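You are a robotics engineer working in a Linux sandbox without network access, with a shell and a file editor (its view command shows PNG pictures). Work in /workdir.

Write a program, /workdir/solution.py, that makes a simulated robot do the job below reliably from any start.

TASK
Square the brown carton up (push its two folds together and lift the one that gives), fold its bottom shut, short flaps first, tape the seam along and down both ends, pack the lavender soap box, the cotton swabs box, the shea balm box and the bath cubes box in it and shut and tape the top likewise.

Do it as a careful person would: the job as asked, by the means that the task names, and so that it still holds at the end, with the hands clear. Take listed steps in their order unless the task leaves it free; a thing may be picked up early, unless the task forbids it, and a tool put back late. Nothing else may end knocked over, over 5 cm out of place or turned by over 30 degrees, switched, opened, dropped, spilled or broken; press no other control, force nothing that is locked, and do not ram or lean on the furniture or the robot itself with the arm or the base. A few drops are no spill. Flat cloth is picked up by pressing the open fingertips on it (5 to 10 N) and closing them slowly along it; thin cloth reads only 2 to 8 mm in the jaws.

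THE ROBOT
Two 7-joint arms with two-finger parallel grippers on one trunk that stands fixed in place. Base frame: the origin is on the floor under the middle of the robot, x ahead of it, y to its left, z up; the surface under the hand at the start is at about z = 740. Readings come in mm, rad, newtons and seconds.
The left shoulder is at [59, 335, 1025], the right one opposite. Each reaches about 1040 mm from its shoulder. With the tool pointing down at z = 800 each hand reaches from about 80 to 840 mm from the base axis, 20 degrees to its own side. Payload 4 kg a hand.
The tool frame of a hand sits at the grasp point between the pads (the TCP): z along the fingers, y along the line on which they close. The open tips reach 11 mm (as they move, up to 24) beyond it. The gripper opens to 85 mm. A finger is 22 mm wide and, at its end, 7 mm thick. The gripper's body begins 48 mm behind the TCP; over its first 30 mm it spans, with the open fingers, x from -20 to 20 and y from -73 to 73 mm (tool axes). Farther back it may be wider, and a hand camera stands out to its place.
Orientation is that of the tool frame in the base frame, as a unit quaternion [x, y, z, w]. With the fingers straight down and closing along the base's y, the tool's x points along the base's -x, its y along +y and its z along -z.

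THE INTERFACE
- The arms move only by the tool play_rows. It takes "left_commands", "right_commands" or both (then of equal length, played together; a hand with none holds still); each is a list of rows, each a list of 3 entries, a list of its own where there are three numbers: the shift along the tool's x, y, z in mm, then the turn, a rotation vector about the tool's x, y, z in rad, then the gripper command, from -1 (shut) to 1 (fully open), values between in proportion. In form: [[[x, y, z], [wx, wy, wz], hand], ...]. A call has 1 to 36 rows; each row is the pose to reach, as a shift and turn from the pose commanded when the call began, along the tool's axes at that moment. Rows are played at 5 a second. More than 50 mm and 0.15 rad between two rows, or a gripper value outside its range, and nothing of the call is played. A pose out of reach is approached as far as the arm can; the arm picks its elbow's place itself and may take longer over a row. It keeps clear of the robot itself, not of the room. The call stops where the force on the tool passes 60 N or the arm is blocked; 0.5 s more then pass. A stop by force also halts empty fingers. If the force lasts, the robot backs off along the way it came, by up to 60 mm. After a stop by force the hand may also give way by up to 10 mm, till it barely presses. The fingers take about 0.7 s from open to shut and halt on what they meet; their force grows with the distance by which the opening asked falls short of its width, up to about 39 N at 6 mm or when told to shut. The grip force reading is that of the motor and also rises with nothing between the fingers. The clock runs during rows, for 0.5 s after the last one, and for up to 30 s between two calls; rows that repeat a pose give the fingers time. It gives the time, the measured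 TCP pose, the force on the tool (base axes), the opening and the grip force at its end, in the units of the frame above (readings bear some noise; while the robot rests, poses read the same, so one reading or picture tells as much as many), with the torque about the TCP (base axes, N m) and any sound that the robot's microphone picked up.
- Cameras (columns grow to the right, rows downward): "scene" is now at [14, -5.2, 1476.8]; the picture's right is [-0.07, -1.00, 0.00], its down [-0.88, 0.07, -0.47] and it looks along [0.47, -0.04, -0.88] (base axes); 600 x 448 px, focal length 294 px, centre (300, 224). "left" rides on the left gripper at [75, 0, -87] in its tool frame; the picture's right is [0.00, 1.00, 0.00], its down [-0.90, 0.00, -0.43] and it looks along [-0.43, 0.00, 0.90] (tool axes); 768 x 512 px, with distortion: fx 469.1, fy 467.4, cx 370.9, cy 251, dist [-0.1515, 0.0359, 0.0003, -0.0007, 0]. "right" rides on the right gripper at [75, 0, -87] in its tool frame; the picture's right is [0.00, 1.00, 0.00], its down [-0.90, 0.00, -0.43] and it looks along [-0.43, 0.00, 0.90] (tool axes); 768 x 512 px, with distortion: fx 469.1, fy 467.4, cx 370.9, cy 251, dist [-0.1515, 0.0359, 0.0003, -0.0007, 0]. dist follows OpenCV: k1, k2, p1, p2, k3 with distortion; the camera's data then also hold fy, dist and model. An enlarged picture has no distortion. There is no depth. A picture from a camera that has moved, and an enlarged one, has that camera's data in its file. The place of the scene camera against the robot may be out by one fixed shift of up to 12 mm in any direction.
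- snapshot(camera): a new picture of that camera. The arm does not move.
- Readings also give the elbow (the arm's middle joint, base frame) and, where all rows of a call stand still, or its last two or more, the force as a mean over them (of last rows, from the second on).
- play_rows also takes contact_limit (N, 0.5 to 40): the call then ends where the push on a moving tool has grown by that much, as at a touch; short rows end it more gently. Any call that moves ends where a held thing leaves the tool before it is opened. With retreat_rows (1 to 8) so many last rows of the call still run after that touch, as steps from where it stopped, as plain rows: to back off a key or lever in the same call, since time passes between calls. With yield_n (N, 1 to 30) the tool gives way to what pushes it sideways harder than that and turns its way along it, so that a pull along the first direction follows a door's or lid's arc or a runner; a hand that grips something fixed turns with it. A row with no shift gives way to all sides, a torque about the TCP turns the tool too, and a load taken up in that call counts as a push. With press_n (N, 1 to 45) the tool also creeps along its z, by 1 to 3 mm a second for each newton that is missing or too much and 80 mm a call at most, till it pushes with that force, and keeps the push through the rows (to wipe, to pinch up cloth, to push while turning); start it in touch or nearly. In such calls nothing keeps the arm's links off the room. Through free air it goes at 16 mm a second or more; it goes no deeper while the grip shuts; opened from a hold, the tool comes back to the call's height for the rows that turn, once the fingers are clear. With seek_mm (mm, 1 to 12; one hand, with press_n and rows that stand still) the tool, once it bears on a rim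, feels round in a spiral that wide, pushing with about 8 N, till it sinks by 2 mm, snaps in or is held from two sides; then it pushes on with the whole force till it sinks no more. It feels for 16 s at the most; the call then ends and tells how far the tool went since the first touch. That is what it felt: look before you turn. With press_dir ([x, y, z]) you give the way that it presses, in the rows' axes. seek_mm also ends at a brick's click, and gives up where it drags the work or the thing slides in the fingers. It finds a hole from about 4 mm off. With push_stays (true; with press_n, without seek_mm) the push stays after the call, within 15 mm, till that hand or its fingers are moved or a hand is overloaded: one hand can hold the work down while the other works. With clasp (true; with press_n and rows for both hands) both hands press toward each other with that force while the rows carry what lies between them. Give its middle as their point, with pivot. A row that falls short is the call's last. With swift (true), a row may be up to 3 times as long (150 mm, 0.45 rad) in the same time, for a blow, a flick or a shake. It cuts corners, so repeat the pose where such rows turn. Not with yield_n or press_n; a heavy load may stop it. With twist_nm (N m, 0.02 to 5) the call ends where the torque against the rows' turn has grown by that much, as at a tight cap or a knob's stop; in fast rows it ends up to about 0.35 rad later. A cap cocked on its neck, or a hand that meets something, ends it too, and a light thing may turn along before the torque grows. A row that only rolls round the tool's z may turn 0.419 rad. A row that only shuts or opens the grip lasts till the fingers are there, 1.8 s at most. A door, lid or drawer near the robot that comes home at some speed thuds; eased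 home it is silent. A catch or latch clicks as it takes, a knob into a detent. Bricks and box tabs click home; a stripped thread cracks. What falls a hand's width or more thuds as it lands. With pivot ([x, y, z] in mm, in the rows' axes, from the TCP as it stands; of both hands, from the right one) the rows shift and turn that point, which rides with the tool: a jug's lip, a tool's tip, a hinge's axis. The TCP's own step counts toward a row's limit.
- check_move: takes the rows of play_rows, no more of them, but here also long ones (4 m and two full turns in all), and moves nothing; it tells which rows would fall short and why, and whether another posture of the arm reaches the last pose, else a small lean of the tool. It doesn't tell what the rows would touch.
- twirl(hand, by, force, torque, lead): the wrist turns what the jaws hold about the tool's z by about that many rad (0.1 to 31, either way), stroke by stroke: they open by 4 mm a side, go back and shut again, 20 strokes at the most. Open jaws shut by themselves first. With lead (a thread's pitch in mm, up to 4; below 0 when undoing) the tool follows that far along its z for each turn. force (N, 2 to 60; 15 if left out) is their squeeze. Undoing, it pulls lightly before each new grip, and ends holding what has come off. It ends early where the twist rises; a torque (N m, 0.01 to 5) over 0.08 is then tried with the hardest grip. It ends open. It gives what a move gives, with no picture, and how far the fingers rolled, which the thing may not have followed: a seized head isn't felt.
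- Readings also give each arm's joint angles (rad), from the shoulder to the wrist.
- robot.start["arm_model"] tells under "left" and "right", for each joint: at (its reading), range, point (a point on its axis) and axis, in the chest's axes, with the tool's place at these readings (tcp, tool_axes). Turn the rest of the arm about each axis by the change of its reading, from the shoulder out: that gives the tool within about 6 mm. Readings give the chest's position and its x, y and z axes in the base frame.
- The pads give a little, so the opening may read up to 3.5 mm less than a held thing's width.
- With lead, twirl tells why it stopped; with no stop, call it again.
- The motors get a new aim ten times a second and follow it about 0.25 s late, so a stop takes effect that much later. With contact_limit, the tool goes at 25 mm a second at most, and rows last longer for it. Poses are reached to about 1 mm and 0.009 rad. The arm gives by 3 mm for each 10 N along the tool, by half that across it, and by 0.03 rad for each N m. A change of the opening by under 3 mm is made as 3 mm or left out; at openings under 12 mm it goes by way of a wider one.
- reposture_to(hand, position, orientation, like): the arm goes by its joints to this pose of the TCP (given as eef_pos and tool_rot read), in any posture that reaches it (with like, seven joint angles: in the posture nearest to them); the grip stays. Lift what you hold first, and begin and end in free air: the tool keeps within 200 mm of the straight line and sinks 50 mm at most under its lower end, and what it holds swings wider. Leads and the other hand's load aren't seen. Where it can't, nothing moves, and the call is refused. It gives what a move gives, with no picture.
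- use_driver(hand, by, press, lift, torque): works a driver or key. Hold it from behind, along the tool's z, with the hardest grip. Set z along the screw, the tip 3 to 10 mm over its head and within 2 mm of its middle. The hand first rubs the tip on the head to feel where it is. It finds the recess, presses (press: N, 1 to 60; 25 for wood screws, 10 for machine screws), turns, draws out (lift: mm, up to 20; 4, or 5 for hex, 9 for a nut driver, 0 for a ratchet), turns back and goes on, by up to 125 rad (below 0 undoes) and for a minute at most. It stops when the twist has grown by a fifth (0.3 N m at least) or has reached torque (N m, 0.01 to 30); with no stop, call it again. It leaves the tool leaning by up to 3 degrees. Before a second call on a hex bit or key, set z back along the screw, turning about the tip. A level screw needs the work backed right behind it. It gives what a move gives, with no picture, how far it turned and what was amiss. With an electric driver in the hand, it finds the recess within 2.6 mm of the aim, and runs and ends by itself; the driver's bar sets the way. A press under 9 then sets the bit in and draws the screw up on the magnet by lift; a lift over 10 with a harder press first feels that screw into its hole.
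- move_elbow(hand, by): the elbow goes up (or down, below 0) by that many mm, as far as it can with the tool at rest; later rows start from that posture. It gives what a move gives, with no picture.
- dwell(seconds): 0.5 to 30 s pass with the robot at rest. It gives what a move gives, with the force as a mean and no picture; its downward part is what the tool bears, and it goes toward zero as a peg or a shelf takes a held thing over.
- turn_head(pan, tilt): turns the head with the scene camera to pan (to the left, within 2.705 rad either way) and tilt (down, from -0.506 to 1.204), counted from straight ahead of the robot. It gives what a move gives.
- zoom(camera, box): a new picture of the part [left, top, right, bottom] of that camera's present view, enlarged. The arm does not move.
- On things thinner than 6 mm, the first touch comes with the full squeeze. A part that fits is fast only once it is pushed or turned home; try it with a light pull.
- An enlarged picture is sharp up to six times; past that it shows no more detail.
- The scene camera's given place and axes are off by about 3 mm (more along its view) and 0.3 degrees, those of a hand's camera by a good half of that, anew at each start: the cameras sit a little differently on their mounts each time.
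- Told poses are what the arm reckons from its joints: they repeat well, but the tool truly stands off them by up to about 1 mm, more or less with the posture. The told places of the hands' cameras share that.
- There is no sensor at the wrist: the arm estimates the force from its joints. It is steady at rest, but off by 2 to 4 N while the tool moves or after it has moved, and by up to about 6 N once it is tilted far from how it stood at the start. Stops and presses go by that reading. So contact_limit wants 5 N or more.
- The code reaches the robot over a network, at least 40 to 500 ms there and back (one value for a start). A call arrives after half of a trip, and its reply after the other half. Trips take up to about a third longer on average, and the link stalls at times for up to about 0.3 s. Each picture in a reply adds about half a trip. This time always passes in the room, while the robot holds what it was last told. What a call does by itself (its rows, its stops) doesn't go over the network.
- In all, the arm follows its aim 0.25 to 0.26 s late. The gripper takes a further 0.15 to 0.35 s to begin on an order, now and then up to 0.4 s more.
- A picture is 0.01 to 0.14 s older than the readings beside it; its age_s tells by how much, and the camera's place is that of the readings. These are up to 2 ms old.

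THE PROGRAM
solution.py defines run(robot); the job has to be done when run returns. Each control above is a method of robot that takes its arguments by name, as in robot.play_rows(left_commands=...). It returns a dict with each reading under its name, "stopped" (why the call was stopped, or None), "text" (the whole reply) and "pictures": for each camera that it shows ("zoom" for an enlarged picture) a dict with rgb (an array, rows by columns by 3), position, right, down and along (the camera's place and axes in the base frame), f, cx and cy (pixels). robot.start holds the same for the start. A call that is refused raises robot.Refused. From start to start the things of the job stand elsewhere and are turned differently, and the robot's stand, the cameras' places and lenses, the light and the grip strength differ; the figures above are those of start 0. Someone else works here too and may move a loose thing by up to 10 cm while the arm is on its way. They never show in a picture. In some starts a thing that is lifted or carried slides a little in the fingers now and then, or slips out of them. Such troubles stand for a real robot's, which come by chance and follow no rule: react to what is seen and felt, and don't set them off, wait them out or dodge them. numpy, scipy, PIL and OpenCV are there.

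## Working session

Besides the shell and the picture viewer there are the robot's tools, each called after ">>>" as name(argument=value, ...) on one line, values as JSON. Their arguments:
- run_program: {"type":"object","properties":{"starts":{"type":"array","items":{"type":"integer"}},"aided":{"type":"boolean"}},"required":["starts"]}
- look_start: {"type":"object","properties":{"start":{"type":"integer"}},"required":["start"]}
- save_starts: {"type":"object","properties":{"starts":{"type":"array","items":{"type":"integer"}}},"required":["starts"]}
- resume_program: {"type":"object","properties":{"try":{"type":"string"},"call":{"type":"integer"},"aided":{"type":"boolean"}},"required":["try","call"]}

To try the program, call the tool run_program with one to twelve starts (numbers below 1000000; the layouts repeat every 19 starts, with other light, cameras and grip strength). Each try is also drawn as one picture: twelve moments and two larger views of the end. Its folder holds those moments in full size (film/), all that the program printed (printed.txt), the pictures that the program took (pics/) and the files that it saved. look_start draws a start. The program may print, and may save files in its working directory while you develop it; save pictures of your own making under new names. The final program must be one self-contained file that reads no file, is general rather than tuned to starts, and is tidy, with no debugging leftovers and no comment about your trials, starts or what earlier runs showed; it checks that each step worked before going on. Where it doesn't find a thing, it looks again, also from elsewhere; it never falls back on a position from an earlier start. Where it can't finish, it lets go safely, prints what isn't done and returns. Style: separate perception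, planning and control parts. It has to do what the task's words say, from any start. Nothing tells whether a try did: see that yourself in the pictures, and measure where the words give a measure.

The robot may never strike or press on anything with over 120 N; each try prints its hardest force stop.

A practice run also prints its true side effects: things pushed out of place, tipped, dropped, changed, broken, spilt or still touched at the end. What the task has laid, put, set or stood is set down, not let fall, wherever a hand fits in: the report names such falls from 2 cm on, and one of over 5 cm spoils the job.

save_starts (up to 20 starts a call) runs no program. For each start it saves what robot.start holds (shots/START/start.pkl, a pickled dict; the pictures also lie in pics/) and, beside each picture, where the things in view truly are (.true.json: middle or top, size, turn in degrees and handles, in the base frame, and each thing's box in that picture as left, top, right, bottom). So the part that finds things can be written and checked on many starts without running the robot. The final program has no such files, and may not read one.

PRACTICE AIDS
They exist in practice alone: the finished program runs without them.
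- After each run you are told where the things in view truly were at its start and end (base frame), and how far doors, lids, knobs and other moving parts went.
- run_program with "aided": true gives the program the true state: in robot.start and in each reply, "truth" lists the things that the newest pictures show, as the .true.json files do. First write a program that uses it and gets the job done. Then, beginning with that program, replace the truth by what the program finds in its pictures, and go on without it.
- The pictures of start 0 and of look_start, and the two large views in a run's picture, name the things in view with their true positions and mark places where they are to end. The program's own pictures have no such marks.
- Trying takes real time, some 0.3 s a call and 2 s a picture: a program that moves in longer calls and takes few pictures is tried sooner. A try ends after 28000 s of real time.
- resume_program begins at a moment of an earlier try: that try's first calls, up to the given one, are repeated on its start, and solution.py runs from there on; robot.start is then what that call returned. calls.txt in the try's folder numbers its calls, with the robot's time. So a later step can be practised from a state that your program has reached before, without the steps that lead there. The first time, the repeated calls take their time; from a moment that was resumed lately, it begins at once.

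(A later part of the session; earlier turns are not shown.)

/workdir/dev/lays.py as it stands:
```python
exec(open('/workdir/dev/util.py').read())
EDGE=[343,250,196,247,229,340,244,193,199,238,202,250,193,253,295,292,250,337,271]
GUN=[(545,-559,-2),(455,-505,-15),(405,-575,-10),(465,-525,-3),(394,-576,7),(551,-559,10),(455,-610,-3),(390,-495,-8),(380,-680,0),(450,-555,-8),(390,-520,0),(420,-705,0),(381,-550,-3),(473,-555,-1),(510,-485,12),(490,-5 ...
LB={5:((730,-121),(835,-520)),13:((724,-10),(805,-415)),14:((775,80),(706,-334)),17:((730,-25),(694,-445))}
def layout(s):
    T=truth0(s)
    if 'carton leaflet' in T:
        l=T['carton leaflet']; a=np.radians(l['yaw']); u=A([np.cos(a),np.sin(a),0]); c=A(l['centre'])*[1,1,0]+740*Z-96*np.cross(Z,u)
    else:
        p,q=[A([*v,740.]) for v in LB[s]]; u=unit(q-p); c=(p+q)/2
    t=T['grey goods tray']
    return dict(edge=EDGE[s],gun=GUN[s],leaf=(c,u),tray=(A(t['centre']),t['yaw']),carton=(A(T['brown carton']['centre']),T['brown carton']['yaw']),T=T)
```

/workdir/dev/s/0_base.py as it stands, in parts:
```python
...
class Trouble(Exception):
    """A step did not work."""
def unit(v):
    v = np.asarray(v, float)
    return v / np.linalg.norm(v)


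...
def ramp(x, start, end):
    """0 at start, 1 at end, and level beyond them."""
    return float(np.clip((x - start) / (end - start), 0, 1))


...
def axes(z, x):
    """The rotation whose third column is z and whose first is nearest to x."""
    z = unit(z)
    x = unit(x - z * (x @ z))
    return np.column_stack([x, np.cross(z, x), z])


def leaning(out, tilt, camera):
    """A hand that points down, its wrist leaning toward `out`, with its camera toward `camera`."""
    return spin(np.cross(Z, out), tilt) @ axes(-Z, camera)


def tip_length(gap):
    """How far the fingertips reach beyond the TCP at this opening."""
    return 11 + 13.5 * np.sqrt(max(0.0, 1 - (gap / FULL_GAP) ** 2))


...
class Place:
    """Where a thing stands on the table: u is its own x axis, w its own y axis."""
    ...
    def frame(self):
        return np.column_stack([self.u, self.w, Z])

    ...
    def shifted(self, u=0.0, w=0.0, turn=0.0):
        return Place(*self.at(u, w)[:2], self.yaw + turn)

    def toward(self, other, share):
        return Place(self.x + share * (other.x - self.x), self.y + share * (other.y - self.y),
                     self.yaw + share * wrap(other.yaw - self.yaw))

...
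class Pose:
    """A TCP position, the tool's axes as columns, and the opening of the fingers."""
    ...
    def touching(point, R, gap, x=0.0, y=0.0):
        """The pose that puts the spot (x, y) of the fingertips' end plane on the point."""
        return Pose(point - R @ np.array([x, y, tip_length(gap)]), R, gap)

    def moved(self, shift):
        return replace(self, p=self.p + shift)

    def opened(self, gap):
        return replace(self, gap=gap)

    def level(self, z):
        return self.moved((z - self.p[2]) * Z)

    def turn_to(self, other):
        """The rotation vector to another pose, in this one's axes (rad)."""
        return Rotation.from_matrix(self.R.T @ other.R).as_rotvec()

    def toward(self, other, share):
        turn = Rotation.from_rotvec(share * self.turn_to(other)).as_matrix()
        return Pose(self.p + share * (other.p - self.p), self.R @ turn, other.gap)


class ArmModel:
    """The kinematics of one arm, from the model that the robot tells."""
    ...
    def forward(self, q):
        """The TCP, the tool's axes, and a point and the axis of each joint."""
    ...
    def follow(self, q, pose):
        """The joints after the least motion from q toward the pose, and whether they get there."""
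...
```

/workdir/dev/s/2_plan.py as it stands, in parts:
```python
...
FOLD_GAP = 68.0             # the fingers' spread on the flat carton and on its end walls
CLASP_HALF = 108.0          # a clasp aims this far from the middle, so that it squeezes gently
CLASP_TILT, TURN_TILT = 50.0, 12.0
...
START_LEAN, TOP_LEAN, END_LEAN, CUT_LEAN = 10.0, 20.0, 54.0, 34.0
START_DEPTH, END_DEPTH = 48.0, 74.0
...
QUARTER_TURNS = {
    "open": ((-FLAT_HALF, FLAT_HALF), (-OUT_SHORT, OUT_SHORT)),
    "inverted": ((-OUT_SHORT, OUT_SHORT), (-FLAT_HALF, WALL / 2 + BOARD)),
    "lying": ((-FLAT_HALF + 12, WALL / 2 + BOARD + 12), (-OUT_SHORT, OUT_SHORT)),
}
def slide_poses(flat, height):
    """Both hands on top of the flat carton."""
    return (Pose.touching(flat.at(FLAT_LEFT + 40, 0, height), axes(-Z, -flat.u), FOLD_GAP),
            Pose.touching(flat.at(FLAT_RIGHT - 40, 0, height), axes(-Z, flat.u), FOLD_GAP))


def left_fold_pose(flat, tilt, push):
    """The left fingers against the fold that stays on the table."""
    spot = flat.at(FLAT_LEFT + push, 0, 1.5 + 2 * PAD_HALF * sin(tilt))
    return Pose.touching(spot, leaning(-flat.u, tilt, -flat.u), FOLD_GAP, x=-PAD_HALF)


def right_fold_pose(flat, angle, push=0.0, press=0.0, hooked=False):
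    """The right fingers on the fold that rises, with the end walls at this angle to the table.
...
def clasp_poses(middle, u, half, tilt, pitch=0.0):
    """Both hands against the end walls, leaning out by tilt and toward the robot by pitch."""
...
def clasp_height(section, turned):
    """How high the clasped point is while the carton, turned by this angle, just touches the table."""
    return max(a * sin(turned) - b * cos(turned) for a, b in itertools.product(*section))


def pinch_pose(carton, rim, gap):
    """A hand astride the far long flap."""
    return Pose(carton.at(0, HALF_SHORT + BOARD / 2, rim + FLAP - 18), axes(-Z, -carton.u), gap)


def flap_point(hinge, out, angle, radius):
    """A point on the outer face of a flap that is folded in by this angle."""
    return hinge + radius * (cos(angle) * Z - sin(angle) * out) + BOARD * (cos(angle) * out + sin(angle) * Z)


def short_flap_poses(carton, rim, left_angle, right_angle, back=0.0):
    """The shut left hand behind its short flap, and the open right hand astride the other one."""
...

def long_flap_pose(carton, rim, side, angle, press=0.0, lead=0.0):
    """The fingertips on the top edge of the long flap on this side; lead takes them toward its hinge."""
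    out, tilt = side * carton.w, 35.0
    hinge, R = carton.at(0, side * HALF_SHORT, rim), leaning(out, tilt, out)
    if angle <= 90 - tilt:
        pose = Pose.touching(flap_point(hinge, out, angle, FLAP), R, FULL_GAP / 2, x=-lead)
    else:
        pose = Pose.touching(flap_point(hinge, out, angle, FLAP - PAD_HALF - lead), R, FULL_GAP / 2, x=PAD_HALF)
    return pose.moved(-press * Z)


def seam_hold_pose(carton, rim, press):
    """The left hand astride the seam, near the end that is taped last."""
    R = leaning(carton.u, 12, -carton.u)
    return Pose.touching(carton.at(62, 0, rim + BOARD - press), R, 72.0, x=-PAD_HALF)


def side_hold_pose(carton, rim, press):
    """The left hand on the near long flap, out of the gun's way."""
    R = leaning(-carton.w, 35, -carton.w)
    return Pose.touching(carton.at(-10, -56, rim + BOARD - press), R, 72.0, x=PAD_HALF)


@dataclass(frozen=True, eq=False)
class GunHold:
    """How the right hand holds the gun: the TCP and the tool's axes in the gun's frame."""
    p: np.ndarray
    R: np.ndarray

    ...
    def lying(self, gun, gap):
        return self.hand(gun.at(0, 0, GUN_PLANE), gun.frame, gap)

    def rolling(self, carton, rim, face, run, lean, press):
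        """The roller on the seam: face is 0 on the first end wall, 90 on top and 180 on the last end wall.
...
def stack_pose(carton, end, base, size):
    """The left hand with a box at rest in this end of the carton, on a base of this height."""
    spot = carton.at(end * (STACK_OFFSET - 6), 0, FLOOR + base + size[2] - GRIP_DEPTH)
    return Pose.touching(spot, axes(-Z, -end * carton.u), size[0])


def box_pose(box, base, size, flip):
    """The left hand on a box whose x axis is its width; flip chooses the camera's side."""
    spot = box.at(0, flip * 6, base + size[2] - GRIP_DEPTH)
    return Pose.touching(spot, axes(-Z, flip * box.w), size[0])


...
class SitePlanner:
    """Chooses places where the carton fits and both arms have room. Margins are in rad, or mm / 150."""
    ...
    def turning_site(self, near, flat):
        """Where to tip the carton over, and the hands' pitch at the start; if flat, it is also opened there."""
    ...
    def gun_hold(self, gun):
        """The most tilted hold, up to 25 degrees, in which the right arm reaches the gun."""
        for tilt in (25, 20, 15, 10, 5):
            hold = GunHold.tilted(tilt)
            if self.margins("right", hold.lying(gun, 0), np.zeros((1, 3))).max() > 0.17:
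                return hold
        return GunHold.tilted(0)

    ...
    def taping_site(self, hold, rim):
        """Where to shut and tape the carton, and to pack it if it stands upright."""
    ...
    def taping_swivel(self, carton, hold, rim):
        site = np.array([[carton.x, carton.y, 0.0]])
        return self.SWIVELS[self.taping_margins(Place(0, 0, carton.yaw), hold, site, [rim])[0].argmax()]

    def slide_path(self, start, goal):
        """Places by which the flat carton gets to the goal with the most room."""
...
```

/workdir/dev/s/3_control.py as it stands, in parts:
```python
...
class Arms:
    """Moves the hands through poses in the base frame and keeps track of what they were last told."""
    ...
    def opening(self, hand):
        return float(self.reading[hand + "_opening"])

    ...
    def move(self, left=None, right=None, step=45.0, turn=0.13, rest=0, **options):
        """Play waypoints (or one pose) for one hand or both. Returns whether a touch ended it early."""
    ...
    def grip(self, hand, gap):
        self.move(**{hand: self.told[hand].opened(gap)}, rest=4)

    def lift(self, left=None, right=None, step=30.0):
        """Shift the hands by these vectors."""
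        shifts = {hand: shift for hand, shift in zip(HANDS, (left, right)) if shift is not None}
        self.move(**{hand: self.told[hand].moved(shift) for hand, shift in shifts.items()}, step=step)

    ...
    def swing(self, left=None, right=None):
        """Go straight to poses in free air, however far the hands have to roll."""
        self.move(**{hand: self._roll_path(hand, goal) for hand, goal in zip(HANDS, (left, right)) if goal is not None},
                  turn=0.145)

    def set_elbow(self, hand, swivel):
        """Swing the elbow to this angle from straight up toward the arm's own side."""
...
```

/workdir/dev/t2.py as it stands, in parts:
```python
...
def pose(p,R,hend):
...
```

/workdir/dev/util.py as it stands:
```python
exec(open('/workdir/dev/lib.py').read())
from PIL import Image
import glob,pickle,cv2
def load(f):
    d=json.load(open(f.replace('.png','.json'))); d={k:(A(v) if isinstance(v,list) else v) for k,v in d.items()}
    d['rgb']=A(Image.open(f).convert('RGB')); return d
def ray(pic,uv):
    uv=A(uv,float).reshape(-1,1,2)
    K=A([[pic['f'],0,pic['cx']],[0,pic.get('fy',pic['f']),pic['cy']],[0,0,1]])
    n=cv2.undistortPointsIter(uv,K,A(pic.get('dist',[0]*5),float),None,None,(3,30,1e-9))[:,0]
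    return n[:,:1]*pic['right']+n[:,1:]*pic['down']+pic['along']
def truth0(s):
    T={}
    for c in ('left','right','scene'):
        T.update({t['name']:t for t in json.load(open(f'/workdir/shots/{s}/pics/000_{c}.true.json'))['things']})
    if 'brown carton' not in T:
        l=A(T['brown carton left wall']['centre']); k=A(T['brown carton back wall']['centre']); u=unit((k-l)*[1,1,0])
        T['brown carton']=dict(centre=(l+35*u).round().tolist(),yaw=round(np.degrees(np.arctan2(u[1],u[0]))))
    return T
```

```bash
cd /workdir/dev/s && python3 - <<'E'
p='2_plan.py'; s=open(p).read()
a=s.index('def long_flap_pose'); b=s.index('@dataclass(frozen=True, eq=False)\nclass GunHold')
s=s[:a]+'''def long_flap_pose(carton, rim, side, angle, press=0.0, lead=0.0):
    """The fingertips on the top edge of the long flap on this side; lead takes them toward its hinge.

    The camera is toward the far side for both hands, so the left hand leans more as it nears the right one.
    """
    out = side * carton.w
    tilt = 35.0 if side > 0 else 28 + 20 * ramp(angle, 0, 40)
    hinge, R = carton.at(0, side * HALF_SHORT, rim), leaning(out, tilt, carton.w)
    if angle <= 90 - tilt:
        spot, edge = flap_point(hinge, out, angle, FLAP), -lead
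    else:
        spot, edge = flap_point(hinge, out, angle, FLAP - PAD_HALF - lead), PAD_HALF
    return Pose.touching(spot - press * Z, R, FULL_GAP / 2, x=side * edge)


def seam_hold_pose(carton, rim, press):
    """The left hand astride the seam, near the end that is taped last."""
    R = leaning(carton.u, 12, carton.u)
    return Pose.touching(carton.at(66, 0, rim + BOARD - press), R, 72.0, x=PAD_HALF)


def side_hold_pose(carton, rim, press):
    """The left hand on the near long flap, out of the gun's way."""
    R = leaning(-carton.w, 43, carton.w)
    return Pose.touching(carton.at(0, -58, rim + BOARD - press), R, 72.0, x=-PAD_HALF)


'''+s[b:]
open(p,'w').write(s)
E
cat > 4_job.py <<'E'


# ======================================================================================
# The job
# ======================================================================================

class Job:
    """The steps in their order. Each looks before it touches, and looks again to see that it worked."""

    ASIDE = {"left": np.array([430.0, 210.0, 1035.0]), "right": np.array([430.0, -520.0, 1035.0])}

    def __init__(self, robot):
        models = {hand: ArmModel(robot.start, hand) for hand in HANDS}
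        self.arms = Arms(robot, models)
        self.sight = Sight(robot)
        self.planner = SitePlanner(models, None)
        self.carton = self.gun = self.site = self.pitch = None

    def steps(self):
        return [
            ("look the table over", self.survey),
            ("square the carton up", self.square_up),
            ("stand it bottom up", self.stand_inverted),
            ("fold the bottom shut", lambda: self.fold_shut(RIM_INVERTED)),
            ("tape the bottom", lambda: self.tape(RIM_INVERTED)),
            ("turn it upright", self.turn_upright),
            ("pack the four boxes", self.pack),
            ("fold the top shut", lambda: self.fold_shut(RIM_UPRIGHT)),
            ("tape the top", lambda: self.tape(RIM_UPRIGHT)),
        ]

    def aside(self, left=None, right=None):
        """Take the hands out of the view of the carton, each with its camera toward the given side."""
        self.arms.swing(**{hand: Pose(self.ASIDE[hand], axes(-Z, camera), FOLD_GAP)
                           for hand, camera in zip(HANDS, (left, right)) if camera is not None})

    def look(self, shape):
        self.carton = self.sight.carton(shape, self.carton)
        return self.carton

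    # ---- looking the table over

    def survey(self):
        self.arms.move(**{hand: self.arms.told[hand].level(max(1045, self.arms.told[hand].p[2])) for hand in HANDS})
        self.aside(left=X, right=X)
        self.planner.table, self.carton, self.gun = self.sight.survey()

    # ---- squaring up

    def slide_flat(self, goal):
        arms, flat = self.arms, self.carton
        arms.swing(*slide_poses(flat, 190))
        flat = self.look("flat")
        arms.move(*slide_poses(flat, 35))
        arms.move(*slide_poses(flat, 4), step=8, rest=2)
        arms.move(*zip(*[slide_poses(place, 4) for place in self.planner.slide_path(flat, goal)]), step=10, turn=0.05, rest=2)
        arms.move(*slide_poses(goal, 30), step=15)
        arms.move(*slide_poses(goal, 120))
        self.carton = goal

    def open_tube(self, push):
        """Push the folds together, lift the right one, and fold the walls past square so that they stay."""
        arms, flat = self.arms, self.carton
        start = left_fold_pose(flat, 4, -10), right_fold_pose(flat, 2, -10)
        arms.move(*[[pose.moved(60 * Z), pose.moved(20 * Z)] for pose in start])
        arms.move(*start, step=8)
        for angles in ((2, 2, 3, 4, 6), (8, 11, 14, 18, 22, *range(26, 56, 5)), (*range(60, 90, 5), 88, 92, 96)):
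            pushes = [push * ramp(angle, 45, 18) for angle in angles]
            tilts = [4 + 18 * ramp(angle, 50, 75) + 8 * ramp(angle, 85, 92) for angle in angles]
            arms.move([left_fold_pose(flat, tilt, p) for tilt, p in zip(tilts, pushes)],
                      [right_fold_pose(flat, angle, p) for angle, p in zip(angles, pushes)], step=4, turn=0.06, rest=2)
        arms.move(right=right_fold_pose(flat, 97, press=11), step=2, rest=2)
        left = arms.told["left"]
        arms.move(left=[left.moved(10 * Z - 12 * flat.u), left.moved(200 * Z - 150 * flat.u)])
        arms.move(right=[right_fold_pose(flat, angle, press=11 - 5 * ramp(angle, 105, 120))
                         for angle in np.linspace(97, 144, 12)], step=8, rest=2)
        arms.move(right=[right_fold_pose(flat, angle, press=6 - 10 * ramp(angle, 110, 90), hooked=True)
                         for angle in np.linspace(144, 85, 24)], step=8, rest=2)
        right = arms.told["right"]
        arms.move(right=[right.moved(30 * flat.u + 15 * Z), right.moved(100 * flat.u + 70 * Z)], step=15)

    def square_up(self):
        self.site, self.pitch = self.planner.turning_site(self.carton, flat=True)
        self.slide_flat(self.site)
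        self.look("flat")
        self.open_tube(14)
        self.aside(left=-Y, right=Y)

    # ---- moving and turning the carton

    def clasp(self, poses, goal_poses):
        """Close both hands on the end walls; poses(half) gives them at that distance from the middle."""
        arms = self.arms
        arms.move(*poses(OUT_LONG + 22), step=30)
        arms.move(*poses(OUT_LONG + 4), step=10)
        arms.move(*poses(CLASP_HALF), step=3, rest=2)
        arms.move(*zip(*goal_poses), step=10, turn=0.06, rest=2)

    def quarter_turn(self, shape, offset=0.0):
        """Tip the carton a quarter turn away from the robot, between both hands."""
        arms, section = self.arms, QUARTER_TURNS[shape]

        def poses(place, turned, half, lift=0.0):
            middle = place.at(0, 0, clasp_height(section, turned) + lift)
            return clasp_poses(middle, place.u, half, CLASP_TILT, self.pitch - turned)

        start = self.look(shape).shifted(w=offset)
        arms.swing(*poses(start, 0, OUT_LONG + 45, 90))
        path = [poses(start.toward(self.site, turned / 90), turned, CLASP_HALF, 10) for turned in range(0, 91, 6)]
        self.clasp(lambda half: poses(start, 0, half), path)
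        arms.move(*poses(self.site, 90, CLASP_HALF, 1), step=3, rest=2)
        arms.move(*poses(self.site, 90, OUT_LONG + 8, 1), step=4)
        arms.move(*[[a, b] for a, b in zip(poses(self.site, 90, OUT_LONG + 25, 8), poses(self.site, 60, OUT_LONG + 70, 110))])
        self.carton = self.site

    def carry_shut(self, goal):
        """Take the carton with its taped bottom up to another place, between both hands."""
        arms, start = self.arms, self.carton

        def poses(place, half, lift=0.0):
            return clasp_poses(place.at(0, 0, RIM_INVERTED - 28 + lift), place.u, half, TURN_TILT)

        arms.swing(*poses(start, OUT_LONG + 25, 90))
        self.clasp(lambda half: poses(start, half),
                   [poses(start.toward(goal, share), CLASP_HALF, 7) for share in np.linspace(0, 1, 13)])
        arms.move(*poses(goal, CLASP_HALF, 0), step=3, rest=2)
        arms.move(*poses(goal, OUT_LONG + 8), step=4)
        arms.move(*poses(goal, OUT_LONG + 60, 40))
        self.carton = goal

    def drag_open(self, goal, rim):
        """Take the open carton to another place by its far long flap."""
        arms, start = self.arms, self.carton
        above = pinch_pose(start, rim, 40).moved(70 * Z)
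        arms.swing(right=above.level(max(above.p[2], self.ASIDE["right"][2])))
        arms.move(right=above)
        arms.move(right=pinch_pose(start, rim, 40), step=15)
        arms.grip("right", 0)
        arms.move(right=[pinch_pose(start.toward(goal, share), rim + 1, 0) for share in np.linspace(0, 1, 16)],
                  step=12, turn=0.08, rest=2)
        arms.move(right=pinch_pose(goal, rim, 40), rest=4)
        arms.lift(right=70 * Z)
        self.carton = goal

    def bring_to_taping(self, shape, rim):
        goal = self.planner.taping_site(self.planner.gun_hold(self.gun), rim)
        self.look(shape)
        self.drag_open(goal, rim)
        self.aside(right=goal.w)

    def stand_inverted(self):
        self.quarter_turn("open")
        self.aside(left=X, right=Y)
        self.bring_to_taping("inverted open", RIM_INVERTED)

    def turn_upright(self):
        self.site, self.pitch = self.planner.turning_site(self.look("inverted"), flat=False)
        self.carry_shut(self.site)
        self.quarter_turn("inverted")
        self.quarter_turn("lying", offset=-12)
        self.aside(left=X, right=Y)
        self.bring_to_taping("upright open", RIM_UPRIGHT)

    # ---- the flaps

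    def fold_short_flaps(self, carton, rim):
        """Ends with the open right hand holding both short flaps down."""
        arms = self.arms
        start = short_flap_poses(carton, rim, 0, 0, back=18)
        arms.swing(*[pose.moved(lift * Z) for pose, lift in zip(start, (50, 60))])
        arms.move(*start, step=20)
        path = [short_flap_poses(carton, rim, min(95, angle + 15 * ramp(angle, 25, 55)), angle)
                for angle in range(0, 96, 5)]
        arms.move(*zip(*path), step=7, rest=2)
        left = arms.told["left"].opened(FULL_GAP / 2)
        arms.move(left=[arms.told["left"].moved(25 * Z - 15 * carton.u), left.moved(105 * Z - 70 * carton.u)], step=25)

    def fold_long_flap(self, hand, carton, rim, lead):
        arms, side = self.arms, -1 if hand == "left" else 1
        above = long_flap_pose(carton, rim, side, 0, press=-15)
        arms.swing(**{hand: above.moved(20 * Z + 30 * side * carton.w)})
        arms.move(**{hand: above}, step=20)
        arms.move(**{hand: long_flap_pose(carton, rim, side, 0, press=4)}, step=4, rest=2)
        path = [long_flap_pose(carton, rim, side, angle, 4 * ramp(angle, 80, 50), lead * ramp(angle, 55, 85))
                for angle in np.linspace(0, 91, 16)]
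        arms.move(**{hand: path}, step=6, rest=2)

    def fold_shut(self, rim):
        arms, stand = self.arms, "inverted" if rim == RIM_INVERTED else "upright"
        carton = self.look(stand + " open")
        self.fold_short_flaps(carton, rim)
        self.fold_long_flap("left", carton, rim, lead=20)
        arms.lift(right=110 * Z, step=20)
        self.fold_long_flap("right", carton, rim, lead=10)
        arms.move(*[[long_flap_pose(carton, rim, side, angle, lead=20 * ramp(angle, 30, 80))
                     for angle in np.linspace(90, 25, 12)] for side in (-1, 1)], step=8)
        arms.lift(left=50 * Z - 40 * carton.w, right=50 * Z + 40 * carton.w)
        self.aside(left=-Y, right=X)
        self.look(stand + " folded")

    # ---- the tape

    def take_gun(self):
        arms = self.arms
        hold = self.planner.gun_hold(self.gun)
        arms.swing(right=hold.lying(self.gun, 50).moved(150 * Z))
        self.gun = self.sight.gun(self.gun)
        hold = self.planner.gun_hold(self.gun)
        grasp = hold.lying(self.gun, 50)
        arms.move(right=grasp.moved(50 * Z))
        arms.move(right=grasp, step=12)
        arms.grip("right", 0)
        arms.lift(right=200 * Z, step=20)
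        if abs(arms.opening("right") - HANDLE_WIDTH) > 4:
            raise Trouble("the tape gun is not in the hand")
        return hold

    def return_gun(self, hold):
        arms = self.arms
        rest = hold.lying(self.gun, 0)
        arms.move(right=[rest.moved(230 * Z), rest.moved(30 * Z)], step=30, turn=0.1)
        arms.move(right=rest, step=5, rest=2)
        arms.grip("right", 50)
        arms.lift(right=150 * Z)

    def lay_strip(self, hold, carton, rim):
        arms = self.arms

        def roller(*where):
            return hold.rolling(carton, rim, *where)

        arms.move(left=seam_hold_pose(carton, rim, -40), step=30)
        arms.move(left=seam_hold_pose(carton, rim, 13), step=6, rest=2)
        arms.move(right=[roller(0, 50, START_LEAN, -20), roller(0, -START_DEPTH, START_LEAN, -15)], step=20, rest=2)
        arms.move(right=roller(0, -START_DEPTH, START_LEAN, 6), step=4, rest=2)
        arms.move(right=roller(0, 0, START_LEAN, 6), step=5, rest=1)
        arms.move(right=[roller(face, 0, START_LEAN + (TOP_LEAN - START_LEAN) * face / 90, 5.5)
                         for face in np.linspace(0, 89.9, 7)], step=4)
        arms.move(right=roller(90, -78, TOP_LEAN, 5), step=5, rest=2)
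        arms.move(left=[seam_hold_pose(carton, rim, -10)], step=8)
        arms.move(left=seam_hold_pose(carton, rim, -40).moved(-30 * carton.w))
        arms.swing(left=side_hold_pose(carton, rim, -30))
        arms.move(left=side_hold_pose(carton, rim, 13), step=6, rest=2)
        arms.move(right=roller(90, OUT_LONG - 3, TOP_LEAN, 6), step=8, rest=1)
        arms.move(right=[roller(face, 0, TOP_LEAN + (END_LEAN - TOP_LEAN) * (face - 90) / 90, 6)
                         for face in np.linspace(90.1, 180, 10)], step=30, turn=0.08, rest=1)
        arms.move(right=roller(180, END_DEPTH, END_LEAN, 6), step=6, rest=2)
        for lean in np.arange(46, CUT_LEAN - 1, -4):
            arms.sounds.clear()
            arms.move(right=roller(180, END_DEPTH, lean, 6), step=6, rest=2)
            if any("snap" in sound for sound in arms.sounds):
                break
        arms.move(right=roller(180, END_DEPTH - 10, 42, -22), step=6)
        arms.move(right=roller(180, -45, 42, -22), step=20)
        arms.move(left=side_hold_pose(carton, rim, -12), step=8)
        arms.lift(left=70 * Z - 30 * carton.w)

    def tape(self, rim):
        arms, stand = self.arms, "inverted" if rim == RIM_INVERTED else "upright"
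        hold = self.take_gun()
        carton = self.carton
        ready = hold.rolling(carton, rim, 0, 85, START_LEAN, -20).moved(60 * carton.w)
        arms.move(right=arms.told["right"].toward(ready, 0.5).level(ready.p[2] - 30), step=30, turn=0.1)
        arms.set_elbow("right", self.planner.taping_swivel(carton, hold, rim))
        arms.move(right=ready, step=30, turn=0.1)
        arms.set_elbow("right", self.planner.taping_swivel(carton, hold, rim))
        carton = self.look(stand + " folded")
        arms.swing(left=seam_hold_pose(carton, rim, -75))
        self.lay_strip(hold, carton, rim)
        self.aside(left=-Y)
        arms.lift(right=150 * carton.w + 20 * Z)
        self.return_gun(hold)
        self.aside(right=Y)
        arms.set_elbow("right", 20)
        self.look(stand)

    # ---- the goods

    def pack_box(self, name, end, base):
        arms, size = self.arms, GOODS[name]
        box, stands_on = self.sight.box(name)
        flip = min((-1, 1), key=lambda f: -f * box.w @ unit((1, -1, 0)))
        grasp = box_pose(box, stands_on, size, flip).opened(size[0] + 22)
        arms.swing(left=grasp.moved(150 * Z))
        box, stands_on = self.sight.box(name)
        grasp = box_pose(box, stands_on, size, flip).opened(size[0] + 22)
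        arms.move(left=grasp.moved(35 * Z))
        arms.move(left=grasp, step=12)
        arms.grip("left", size[0] - 3)
        rest = stack_pose(self.carton, end, base, size).opened(size[0] - 3)
        over = rest.moved((RIM_INVERTED + 18 - FLOOR - base) * Z)
        arms.move(left=arms.told["left"].level(over.p[2]), step=30)
        arms.swing(left=over)
        arms.move(left=rest.moved(20 * Z), step=20)
        arms.move(left=rest, step=5, rest=2)
        arms.grip("left", size[0] + 9)
        arms.move(left=arms.told["left"].level(over.p[2]), step=20)

    def pack(self):
        for name, end, base in (("bath cubes box", 1, 0), ("lavender soap box", -1, 0),
                                ("shea balm box", 1, 36), ("cotton swabs box", -1, 34)):
            self.aside(left=X)
            self.look("upright open")
            self.pack_box(name, end, base)
        self.aside(left=X)


def run(robot):
    job = Job(robot)
    for name, step in job.steps():
        step()
E
cd /workdir && cat > dev/table_truth.py <<'E'


class TruthTable:
    def __init__(s,edge,leaf,polys):
        s.edge=edge; s.leaf=leaf
        m=np.ones((400,700),np.uint8)
        for P in polys: cv2.fillPoly(m,[np.int32(np.round(np.c_[(P[:,1]+900)/2,(P[:,0]-100)/2]))],0)
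        s.d=ndimage.distance_transform_edt(m)*2-ndimage.distance_transform_edt(1-m)*2
    def clearance(s,P): return ndimage.map_coordinates(s.d,[(P[...,0]-100)/2,(P[...,1]+900)/2],order=1,mode='nearest')
    def inside(s,P): return P[...,0]-s.edge
    def leaflet_distance(s,P):
        c,u=s.leaf; w=np.cross(Z,u); e=unit(0.5*w+Z); n=np.cross(u,e); d=P-c
        return np.sqrt(np.maximum(0,np.abs(d@u)-210)**2+np.maximum(0,d@e-297)**2+(d@n)**2)
def _rect(p,u0,u1,w0,w1): return np.array([p.at(a,b)[:2] for a,b in ((u0,w0),(u1,w0),(u1,w1),(u0,w1))])
def truth_table(L):
    c,u=L['leaf']; lp=Place(c[0],c[1],np.degrees(np.arctan2(u[1],u[0]))); g=Place(*L['gun']); t=Place(*L['tray'][0][:2],L['tray'][1])
    circ=np.array([g.at(38+54*np.cos(a),10.5+54*np.sin(a))[:2] for a in np.linspace(0,6.28,20)])
    return TruthTable(L['edge'],L['leaf'],[_rect(lp,-210,210,0,190),_rect(t,-100,100,-140,140),circ,_rect(g,-152,-15,-28,-5),_rect(g,60,155,-62,0),_rect(g,-45,-15,-5,25)])
E
python3 - <<'E'
exec(open('/workdir/dev/lays.py').read())
Ls=[layout(s) for s in range(19)]
pickle.dump(Ls,open('/workdir/dev/layouts.pkl','wb'))
E
cat > dev/mock.py <<'E'
"""offline: kinematic mock of the robot; usage mock.py [layouts] [-v]"""
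import pickle,sys,os
src=''.join(open(f'/workdir/dev/s/{f}').read() for f in sorted(os.listdir('/workdir/dev/s')) if f.endswith('.py'))
exec(compile(src,'prog','exec')); exec(open('/workdir/dev/table_truth.py').read())
np.set_printoptions(precision=2,suppress=True,linewidth=200)
LAY=pickle.load(open('/workdir/dev/layouts.pkl','rb'))
def hand_balls(gap):
    t=tip_length(gap); h=gap/2+3; k=63+10*gap/85
    B=[((0,s*h,z),8) for s in (-1,1) for z in (t-8,t-22)]+[((0,s*(k-16),z),16) for s in (-1,1) for z in (-50,-75)]+[((0,s*(h+k-14)/2,-22),13) for s in (-1,1)]
    B+=[((0,0,-65),20),((0,0,-132),38),((0,0,-180),42),((0,0,-240),42),((80,0,-97),20),((-40,0,-100),17),((55,30,-148),22),((55,-30,-148),22)]
    return np.array([b[0] for b in B],float),np.array([b[1] for b in B],float)
GB=np.array([(38+28*np.cos(a),10.5+28*np.sin(a),0,27) for a in np.arange(8)*np.pi/4]+[(x,-16.5,0,16) for x in (-135,-105,-75,-45)]+[(142.5,-48.5,z,12) for z in (-15,0,15)]+[(110,-30,z,12) for z in (-15,15)])
def boxd(P,pl,hu,hw,h0,h1):
    d=(P-pl.at(0,0,(h0+h1)/2))@pl.frame; q=np.abs(d)-[hu,hw,(h1-h0)/2]
    return np.linalg.norm(np.maximum(q,0),axis=1)+np.minimum(q.max(1),0)
class Mock:
    class Refused(Exception): pass
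    def __init__(s,n):
        s.start=pickle.load(open(f'/workdir/shots/{n}/start.pkl','rb')); s.L=LAY[n]; s.table=truth_table(s.L)
        s.M={h:ArmModel(s.start,h) for h in HANDS}; s.q={h:np.array(s.start[h+'_joint angles']) for h in HANDS}
        s.c={h:Pose(np.array(s.start[h+'_eef_pos']),Rotation.from_quat(s.start[h+'_tool_rot']).as_matrix(),85.) for h in HANDS}
        s.worst={}; s.calls=0; s.rows=0; s.hold=None; s.shape='flat'; s.job=None; s.log=[]
    def where(s):
        f=sys._getframe(); o=[]
        while f:
            if f.f_code.co_filename=='prog' and isinstance(f.f_locals.get('self'),Job) and f.f_code.co_name not in('<lambda>',): o.append(f'{f.f_code.co_name}:{f.f_lineno}')
            f=f.f_back
        return '<'.join(o[:2])
    def flag(s,k,v,lim,w):
        if v<lim: s.worst[(k,w)]=min(s.worst.get((k,w),1e9),v)
    def check(s,w,free):
        B={}
        for h in HANDS:
            p,R,P,_=s.M[h].forward(s.q[h]); b,r=hand_balls(s.c[h].gap); b=p+b@R.T
            arm=np.array([P[1]+(P[3]-P[1])*f for f in np.linspace(0,1,9)]+[P[3]+(P[5]-P[3])*f for f in np.linspace(0,1,7)[1:]])
            nb=len(b)
            if h=='right' and s.hold:
                o,G=s.hold.gun(Pose(p,R,0)); b=np.vstack([b,o+GB[:,:3]@G.T]); r=np.r_[r,GB[:,3]]
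            B[h]=(np.vstack([b,arm]),np.r_[r,[47]*len(arm)]); Q,rr=B[h]; t=h[0]
            m=np.minimum(s.q[h]-s.M[h].low,s.M[h].high-s.q[h]); s.flag(f'{t} j{m.argmin()+1}',m.min(),0.08,w)
            s.flag(t+' leaflet',(s.table.leaflet_distance(Q)-rr).min(),18,w)
            s.flag(t+' table',(Q[4:nb,2]-r[4:nb]-TABLE).min(),5,w)
            s.flag(t+' chest',(np.hypot(np.maximum(0,Q[:,0]-170),np.maximum(0,Q[:,2]-897))-rr).min(),15,w)
            s.flag(t+' column',(np.hypot(Q[:,0]+10,Q[:,1])-40-rr).min(),15,w)
            own=np.vstack([arm[:9],P[1]-65*Z]); s.flag(t+' own',(np.linalg.norm(b[:,None]-own[None],axis=2)-r[:,None]-47).min(),15,w)
            tr=Place(*s.L['tray'][0][:2],s.L['tray'][1])
            if 'pack' not in w:
                s.flag(t+' tray',(boxd(b,tr,100,140,0,12)-r).min(),4,w); s.flag(t+' goods',(boxd(b,tr,80,120,0,44)-r).min(),8,w)
            if not s.hold and 'gun' not in w:
                g=Place(*s.L['gun']); G=g.at(0,0,29)+GB[:,:3]@g.frame.T
                s.flag(t+' gun',(np.linalg.norm(b[:,None]-G[None],axis=2)-r[:,None]-GB[:,3]).min(),6,w)
            if free and s.job.carton and free in (h,'both'):
                sh=s.shape; H={'flat':10,'open':157,'inverted open':253,'inverted folded':232,'inverted':181,'lying':157,'upright open':181,'upright folded':160,'upright':108}[sh]
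                s.flag(t+' carton '+sh,(boxd(b,s.job.carton,113.5,126 if sh in('open','lying','flat') else 78.5,0,H)-r).min(),8,w)
        (a,ra),(b,rb)=B['left'],B['right']
        s.flag('arms',(np.linalg.norm(a[:,None]-b[None],axis=2)-ra[:,None]-rb).min(),10,w)
    def reading(s,text=''):
        d=dict(stopped=None,text=text,time_s=0)
        for h in HANDS:
            c=s.c[h]; d.update({h+'_eef_pos':c.p,h+'_tool_rot':Rotation.from_matrix(c.R).as_quat(),h+'_opening':22. if (h=='right' and s.hold) else c.gap,h+'_joint angles':s.q[h],h+'_ft_force':np.zeros(3),h+'_gripper_force':25.,h+'_elbow':s.M[h].forward(s.q[h])[2][3]})
        return d
    def play_rows(s,left_commands=None,right_commands=None,**kw):
        C={h:c for h,c in zip(HANDS,(left_commands,right_commands)) if c}; w=s.where(); s.calls+=1
        base=dict(s.c); n=len(next(iter(C.values()))); s.rows+=n; assert n<=36
        f=sys._getframe(); names=[]
        while f: names.append(f.f_code.co_name); f=f.f_back
        free=('both' if len(C)==2 else next(iter(C))) if ('swing' in names or w.split(':')[0] in('tape','return_gun')) else None
        for i in range(n):
            for h,c in C.items():
                d,rv,g=c[i]; new=Pose(base[h].p+base[h].R@np.array(d),base[h].R@Rotation.from_rotvec(rv).as_matrix(),(g+1)*42.5)
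                assert np.linalg.norm(new.p-s.c[h].p)<=50 and np.linalg.norm(s.c[h].turn_to(new))<=0.15,w
                s.c[h]=new; s.q[h],ok=s.M[h].follow(s.q[h],new)
                if not ok:
                    for _ in range(4): s.q[h],ok=s.M[h].follow(s.q[h],new)
                    if not ok: s.flag(h[0]+' REACH',-np.linalg.norm(s.M[h].forward(s.q[h])[0]-new.p),0,w)
            if 'right' in C and 'gun' in w:
                if s.c['right'].gap<5 and not s.hold: s.hold=s.job.planner.gun_hold(Place(*s.L['gun']))
                elif s.c['right'].gap>30: s.hold=None
            if i%2==0 or i==n-1: s.check(w,free)
        s.log.append((w,{h:s.q[h].copy() for h in C}))
        return s.reading()
    def move_elbow(s,hand,by):
        k=s.M[hand]; q=s.q[hand]; z0=k.forward(q)[2][3][2]; w=s.where()
        for i in range(300):
            p,R,P,Ax=k.forward(q)
            if (P[3][2]-z0)*np.sign(by)>=abs(by): break
            n=np.linalg.svd(np.vstack([np.cross(Ax,p-P).T/300,Ax.T]))[2][-1]; d=k.forward(q+0.01*n)[2][3][2]-P[3][2]
            q2,ok=k.follow(q+0.02*n*np.sign(d*by),s.c[hand])
            if not ok: break
            q=q2
        s.q[hand]=q; s.check(w,None); s.log.append((w+' elbow %d'%by,{hand:q.copy()})); return s.reading()
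class MockSight:
    def __init__(s,robot): s.r=robot
    def survey(s): L=s.r.L; return s.r.table,Place(*L['carton'][0][:2],L['carton'][1]),Place(*L['gun'])
    def carton(s,shape,exp): s.r.shape=shape; return exp
    def gun(s,exp): return exp
    def box(s,name,*a):
        t=s.r.L['T'][name]; return Place(*t['centre'][:2],t['yaw']),4.
Sight=MockSight
NEXT={'square_up':'open'}
def one(n):
    r=Mock(n); job=Job(r); r.job=job; sites=[]
    oq=job.quarter_turn
    def qt(shape,**k):
        oq(shape,**k); r.shape={'open':'inverted open','inverted':'lying','lying':'upright open'}[shape]
    job.quarter_turn=qt; oo=job.open_tube
    def ot(*a): oo(*a); r.shape='open'
    job.open_tube=ot; ol=job.fold_long_flap
    def fl(*a,**k): r.shape=r.shape.split()[0]; ol(*a,**k); r.shape+=' folded'
    job.fold_long_flap=fl; os_=job.lay_strip
    def ls(*a,**k): r.shape=r.shape.split()[0]; return os_(*a,**k)
    job.lay_strip=ls
    err=''
    try:
        for name,step in job.steps():
            step()
            if name.split()[0] in('square','stand','turn'): sites.append('(%d %d %d p%s)'%(job.carton.x,job.carton.y,job.carton.yaw,job.pitch))
    except Trouble as e: err=str(e)
    return n,r.worst,' '.join(sites)+f' calls {r.calls} rows {r.rows} {err}',r.log
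if __name__=='__main__':
    from multiprocessing import Pool
    ns=[int(a) for a in sys.argv[1:] if a[0]!='-'] or range(19); agg={}
    with Pool(2) as P:
        for n,worst,txt,log in P.imap(one,ns):
            print(n,txt,flush=True)
            for k,v in worst.items(): agg.setdefault(k,[]).append((v,n))
            if '-v' in sys.argv:
                for w,q in log: print(w,*[f'{h[0]} {v}' for h,v in q.items()])
    for k,v in sorted(agg.items(),key=lambda kv:kv[0][1]): print(k[1],'|',k[0],'| n=%d'%len(v),' '.join('%.3g@%d'%x for x in sorted(v)[:3]))
E
export OMP_NUM_THREADS=1 OPENBLAS_NUM_THREADS=1; time python3 dev/mock.py 0 12
```

```text
0 (500 -150 -90 p40) (470 -90 -135 p40) (480 -90 -135 p40) calls 221 rows 2052 
12 (340 -200 -96 p20) (410 -170 -135 p20) (410 -190 -130 p40) calls 223 rows 2146 
aside:722<fold_shut:886 | l j6 | n=1 0@0
aside:722<pack:990 | l j6 | n=1 0@0
aside:722<pack:993 | l j6 | n=1 0@0
aside:722<stand_inverted:841 | r REACH | n=1 -122@12
aside:722<stand_inverted:841 | r j6 | n=1 0@12
aside:722<tape:958 | r j3 | n=1 0@0
aside:722<tape:958 | l j6 | n=1 0@0
aside:722<tape:961 | l j6 | n=1 0@0
aside:722<tape:961 | r j6 | n=1 0@0
carry_shut:811<turn_upright:846 | l j6 | n=1 0.0378@0
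clasp:782<quarter_turn:798 | l chest | n=1 4.48@0
clasp:782<quarter_turn:798 | r j6 | n=1 0.0245@12
clasp:783<quarter_turn:798 | l chest | n=1 5.05@0
clasp:783<quarter_turn:798 | r j6 | n=1 0.0761@12
clasp:784<quarter_turn:798 | l chest | n=1 5.87@0
clasp:784<quarter_turn:798 | r j6 | n=1 0.0796@12
clasp:785<quarter_turn:798 | l chest | n=1 10.2@0
clasp:785<quarter_turn:798 | r j6 | n=1 0@12
clasp:785<quarter_turn:798 | r REACH | n=1 -213@12
clasp:785<quarter_turn:798 | r gun | n=1 -30.4@12
drag_open:823<bring_to_taping:836 | r j6 | n=1 0@12
fold_long_flap:869<fold_shut:880 | l j6 | n=1 0.00531@0
fold_long_flap:869<fold_shut:880 | arms | n=1 -23.8@12
fold_long_flap:869<fold_shut:882 | r j6 | n=1 0@12
fold_long_flap:870<fold_shut:880 | arms | n=1 -32.3@12
fold_long_flap:870<fold_shut:882 | r j6 | n=1 0.0484@12
fold_long_flap:871<fold_shut:880 | arms | n=1 -33.9@12
fold_long_flap:874<fold_shut:880 | arms | n=1 -33.8@12
fold_short_flaps:858<fold_shut:879 | l REACH | n=1 -73.9@0
fold_short_flaps:858<fold_shut:879 | l j4 | n=1 0@0
fold_short_flaps:858<fold_shut:879 | l carton inverted open | n=1 -21.7@0
fold_short_flaps:859<fold_shut:879 | l REACH | n=1 -51.5@0
fold_short_flaps:859<fold_shut:879 | l j4 | n=1 0@0
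fold_short_flaps:859<fold_shut:879 | l j6 | n=1 0@0
fold_short_flaps:862<fold_shut:879 | l j6 | n=1 0.0516@0
fold_short_flaps:862<fold_shut:879 | arms | n=2 6.79@12 6.79@0
fold_short_flaps:864<fold_shut:879 | arms | n=2 -13.4@0 8.82@12
fold_short_flaps:864<fold_shut:879 | l REACH | n=1 -97.4@0
fold_short_flaps:864<fold_shut:879 | l j4 | n=1 0@0
fold_short_flaps:864<fold_shut:879 | l j6 | n=1 0.0507@0
fold_shut:885 | r j6 | n=1 0.0156@12
lay_strip:920<tape:957 | l j6 | n=1 0.0695@0
lay_strip:920<tape:957 | r j3 | n=1 0@0
lay_strip:920<tape:957 | arms | n=2 -26.2@12 2.8@0
lay_strip:920<tape:957 | r j4 | n=1 0@12
lay_strip:920<tape:957 | r leaflet | n=1 16.2@12
lay_strip:921<tape:957 | r j3 | n=1 0@0
lay_strip:921<tape:957 | arms | n=2 -33.5@0 -32.9@12
lay_strip:921<tape:957 | r j4 | n=1 0@12
lay_strip:921<tape:957 | r leaflet | n=1 16.2@12
lay_strip:922<tape:957 | r REACH | n=2 -229@0 -82@12
lay_strip:922<tape:957 | r j3 | n=1 0@0
lay_strip:922<tape:957 | arms | n=2 -26.2@0 2.57@12
lay_strip:922<tape:957 | r j6 | n=2 0@0 0@12
lay_strip:922<tape:957 | r j4 | n=1 0@12
lay_strip:923<tape:957 | r REACH | n=1 -52.4@0
lay_strip:923<tape:957 | r j3 | n=1 0@0
lay_strip:923<tape:957 | arms | n=1 2.31@0
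lay_strip:923<tape:957 | r j6 | n=1 0.018@0
lay_strip:924<tape:957 | r REACH | n=1 -52.3@0
lay_strip:924<tape:957 | r j3 | n=1 0@0
lay_strip:924<tape:957 | arms | n=1 6.84@0
lay_strip:924<tape:957 | r j6 | n=1 0@0
lay_strip:925<tape:957 | r REACH | n=1 -53.5@0
lay_strip:925<tape:957 | r j3 | n=1 0@0
lay_strip:925<tape:957 | r j6 | n=1 0@0
lay_strip:927<tape:957 | r REACH | n=1 -50.4@0
lay_strip:927<tape:957 | r j3 | n=1 0@0
lay_strip:928<tape:957 | r j3 | n=1 0@0
lay_strip:928<tape:957 | arms | n=1 7.21@0
lay_strip:929<tape:957 | r j3 | n=1 0@0
lay_strip:929<tape:957 | arms | n=1 -7.86@0
lay_strip:930<tape:957 | r j3 | n=1 0@0
lay_strip:930<tape:957 | arms | n=1 -26.6@0
lay_strip:931<tape:957 | r j3 | n=1 0@0
lay_strip:931<tape:957 | arms | n=1 -8.29@0
lay_strip:932<tape:957 | r REACH | n=1 -66.7@0
lay_strip:932<tape:957 | r j3 | n=1 0@0
lay_strip:932<tape:957 | arms | n=1 -28.7@0
lay_strip:933<tape:957 | r REACH | n=1 -83.6@0
lay_strip:933<tape:957 | r j3 | n=1 0@0
lay_strip:933<tape:957 | r chest | n=2 -43.3@12 -39.1@0
lay_strip:933<tape:957 | r j2 | n=1 0@0
lay_strip:935<tape:957 | r REACH | n=1 -83.5@0
lay_strip:935<tape:957 | r j3 | n=1 0@0
lay_strip:935<tape:957 | r chest | n=2 -47@0 -47@12
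lay_strip:935<tape:957 | r j2 | n=1 0@0
lay_strip:938<tape:957 | r REACH | n=1 -82.8@0
lay_strip:938<tape:957 | r j3 | n=1 0@0
lay_strip:938<tape:957 | r chest | n=2 -47@0 -47@12
lay_strip:938<tape:957 | r j2 | n=1 0.0206@0
lay_strip:941<tape:957 | r REACH | n=1 -73.9@0
lay_strip:941<tape:957 | r j3 | n=1 0@0
lay_strip:941<tape:957 | r chest | n=2 -45.2@12 -33.8@0
lay_strip:942<tape:957 | r REACH | n=1 -79.2@0
lay_strip:942<tape:957 | r j3 | n=1 0@0
lay_strip:942<tape:957 | r chest | n=2 -32@12 -24.1@0
lay_strip:943<tape:957 | r j3 | n=1 0@0
lay_strip:944<tape:957 | r j3 | n=1 0@0
open_tube:758<square_up:774 | r j4 | n=1 0.0423@12
open_tube:758<square_up:774 | l goods | n=1 3.55@12
open_tube:760<square_up:774 | l goods | n=1 3.55@12
open_tube:763<square_up:774 | r j4 | n=1 0.0745@12
open_tube:765<square_up:774 | r j4 | n=1 0.0745@12
pack_box:972<pack:992 | l j6 | n=1 0@0
pack_box:975<pack:992 | l j6 | n=1 0.0649@0
pack_box:980<pack:992 | l j6 | n=1 0@0
pack_box:981<pack:992 | l j6 | n=1 0@0
pack_box:982<pack:992 | l j6 | n=1 0.0511@0
pack_box:985<pack:992 | l j6 | n=1 0.0289@0
quarter_turn:796<stand_inverted:840 | r j6 | n=1 0@12
quarter_turn:799<stand_inverted:840 | r REACH | n=1 -212@12
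quarter_turn:799<stand_inverted:840 | r j6 | n=1 0@12
quarter_turn:799<stand_inverted:840 | r gun | n=1 -39.5@12
quarter_turn:799<stand_inverted:840 | r table | n=1 0.672@12
quarter_turn:800<stand_inverted:840 | r REACH | n=1 -209@12
quarter_turn:800<stand_inverted:840 | r j6 | n=1 0@12
quarter_turn:800<stand_inverted:840 | r table | n=1 1.33@12
quarter_turn:800<stand_inverted:840 | r gun | n=1 -40.3@12
quarter_turn:801<stand_inverted:840 | r REACH | n=1 -208@12
quarter_turn:801<stand_inverted:840 | r j6 | n=1 0@12
quarter_turn:801<stand_inverted:840 | r gun | n=1 -25.4@12
return_gun:909<tape:960 | r REACH | n=2 -292@0 -47.4@12
return_gun:909<tape:960 | l j6 | n=1 0@0
return_gun:909<tape:960 | r j3 | n=1 0@0
return_gun:909<tape:960 | r j6 | n=2 0@0 0@12
return_gun:909<tape:960 | r chest | n=1 -6.22@0
return_gun:910<tape:960 | l j6 | n=1 0@0
return_gun:910<tape:960 | r chest | n=1 -30.4@0
return_gun:911<tape:960 | l j6 | n=1 0@0
return_gun:911<tape:960 | r chest | n=1 -30.4@0
return_gun:912<tape:960 | l j6 | n=1 0@0
return_gun:912<tape:960 | r chest | n=1 -6.37@0
take_gun:894<tape:948 | l j6 | n=1 0@0
take_gun:898<tape:948 | l j6 | n=1 0@0
take_gun:899<tape:948 | l j6 | n=1 0@0
take_gun:899<tape:948 | r j4 | n=1 0.0721@12
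take_gun:900<tape:948 | l j6 | n=1 0@0
take_gun:900<tape:948 | r j4 | n=1 0.0721@12
take_gun:901<tape:948 | l j6 | n=1 0@0
tape:951 | r j6 | n=2 0@0 0.0176@12
tape:951 | r REACH | n=1 -31.4@0
tape:951 | l j6 | n=1 0@0
tape:952 | r j6 | n=2 -0.0208@12 0@0
tape:953 | r REACH | n=2 -317@0 -117@12
tape:953 | r j4 | n=2 0@0 0@12
tape:953 | r j3 | n=1 0@0
tape:953 | l j6 | n=1 0@0
tape:953 | r j6 | n=2 0@0 0@12
tape:953 | r leaflet | n=1 16.2@12
tape:954 | r j3 | n=1 0@0
tape:954 | l j6 | n=1 0@0
tape:954 | r j4 | n=1 0@12
tape:954 | r leaflet | n=1 16.2@12
tape:956 | r j3 | n=1 0@0
tape:956 | arms | n=2 -37.7@0 -23.2@12
tape:956 | l j6 | n=1 0.0193@0
tape:956 | r j4 | n=1 0@12
tape:956 | r leaflet | n=1 16.2@12
tape:959 | r REACH | n=2 -141@0 -58.5@12
tape:959 | l j6 | n=1 0@0
tape:959 | r j3 | n=1 0@0
tape:959 | r j6 | n=2 0@12 0.0139@0
tape:962 | l j6 | n=1 0@0
real	0m9.553s
user	0m16.833s
sys	0m0.117s
```

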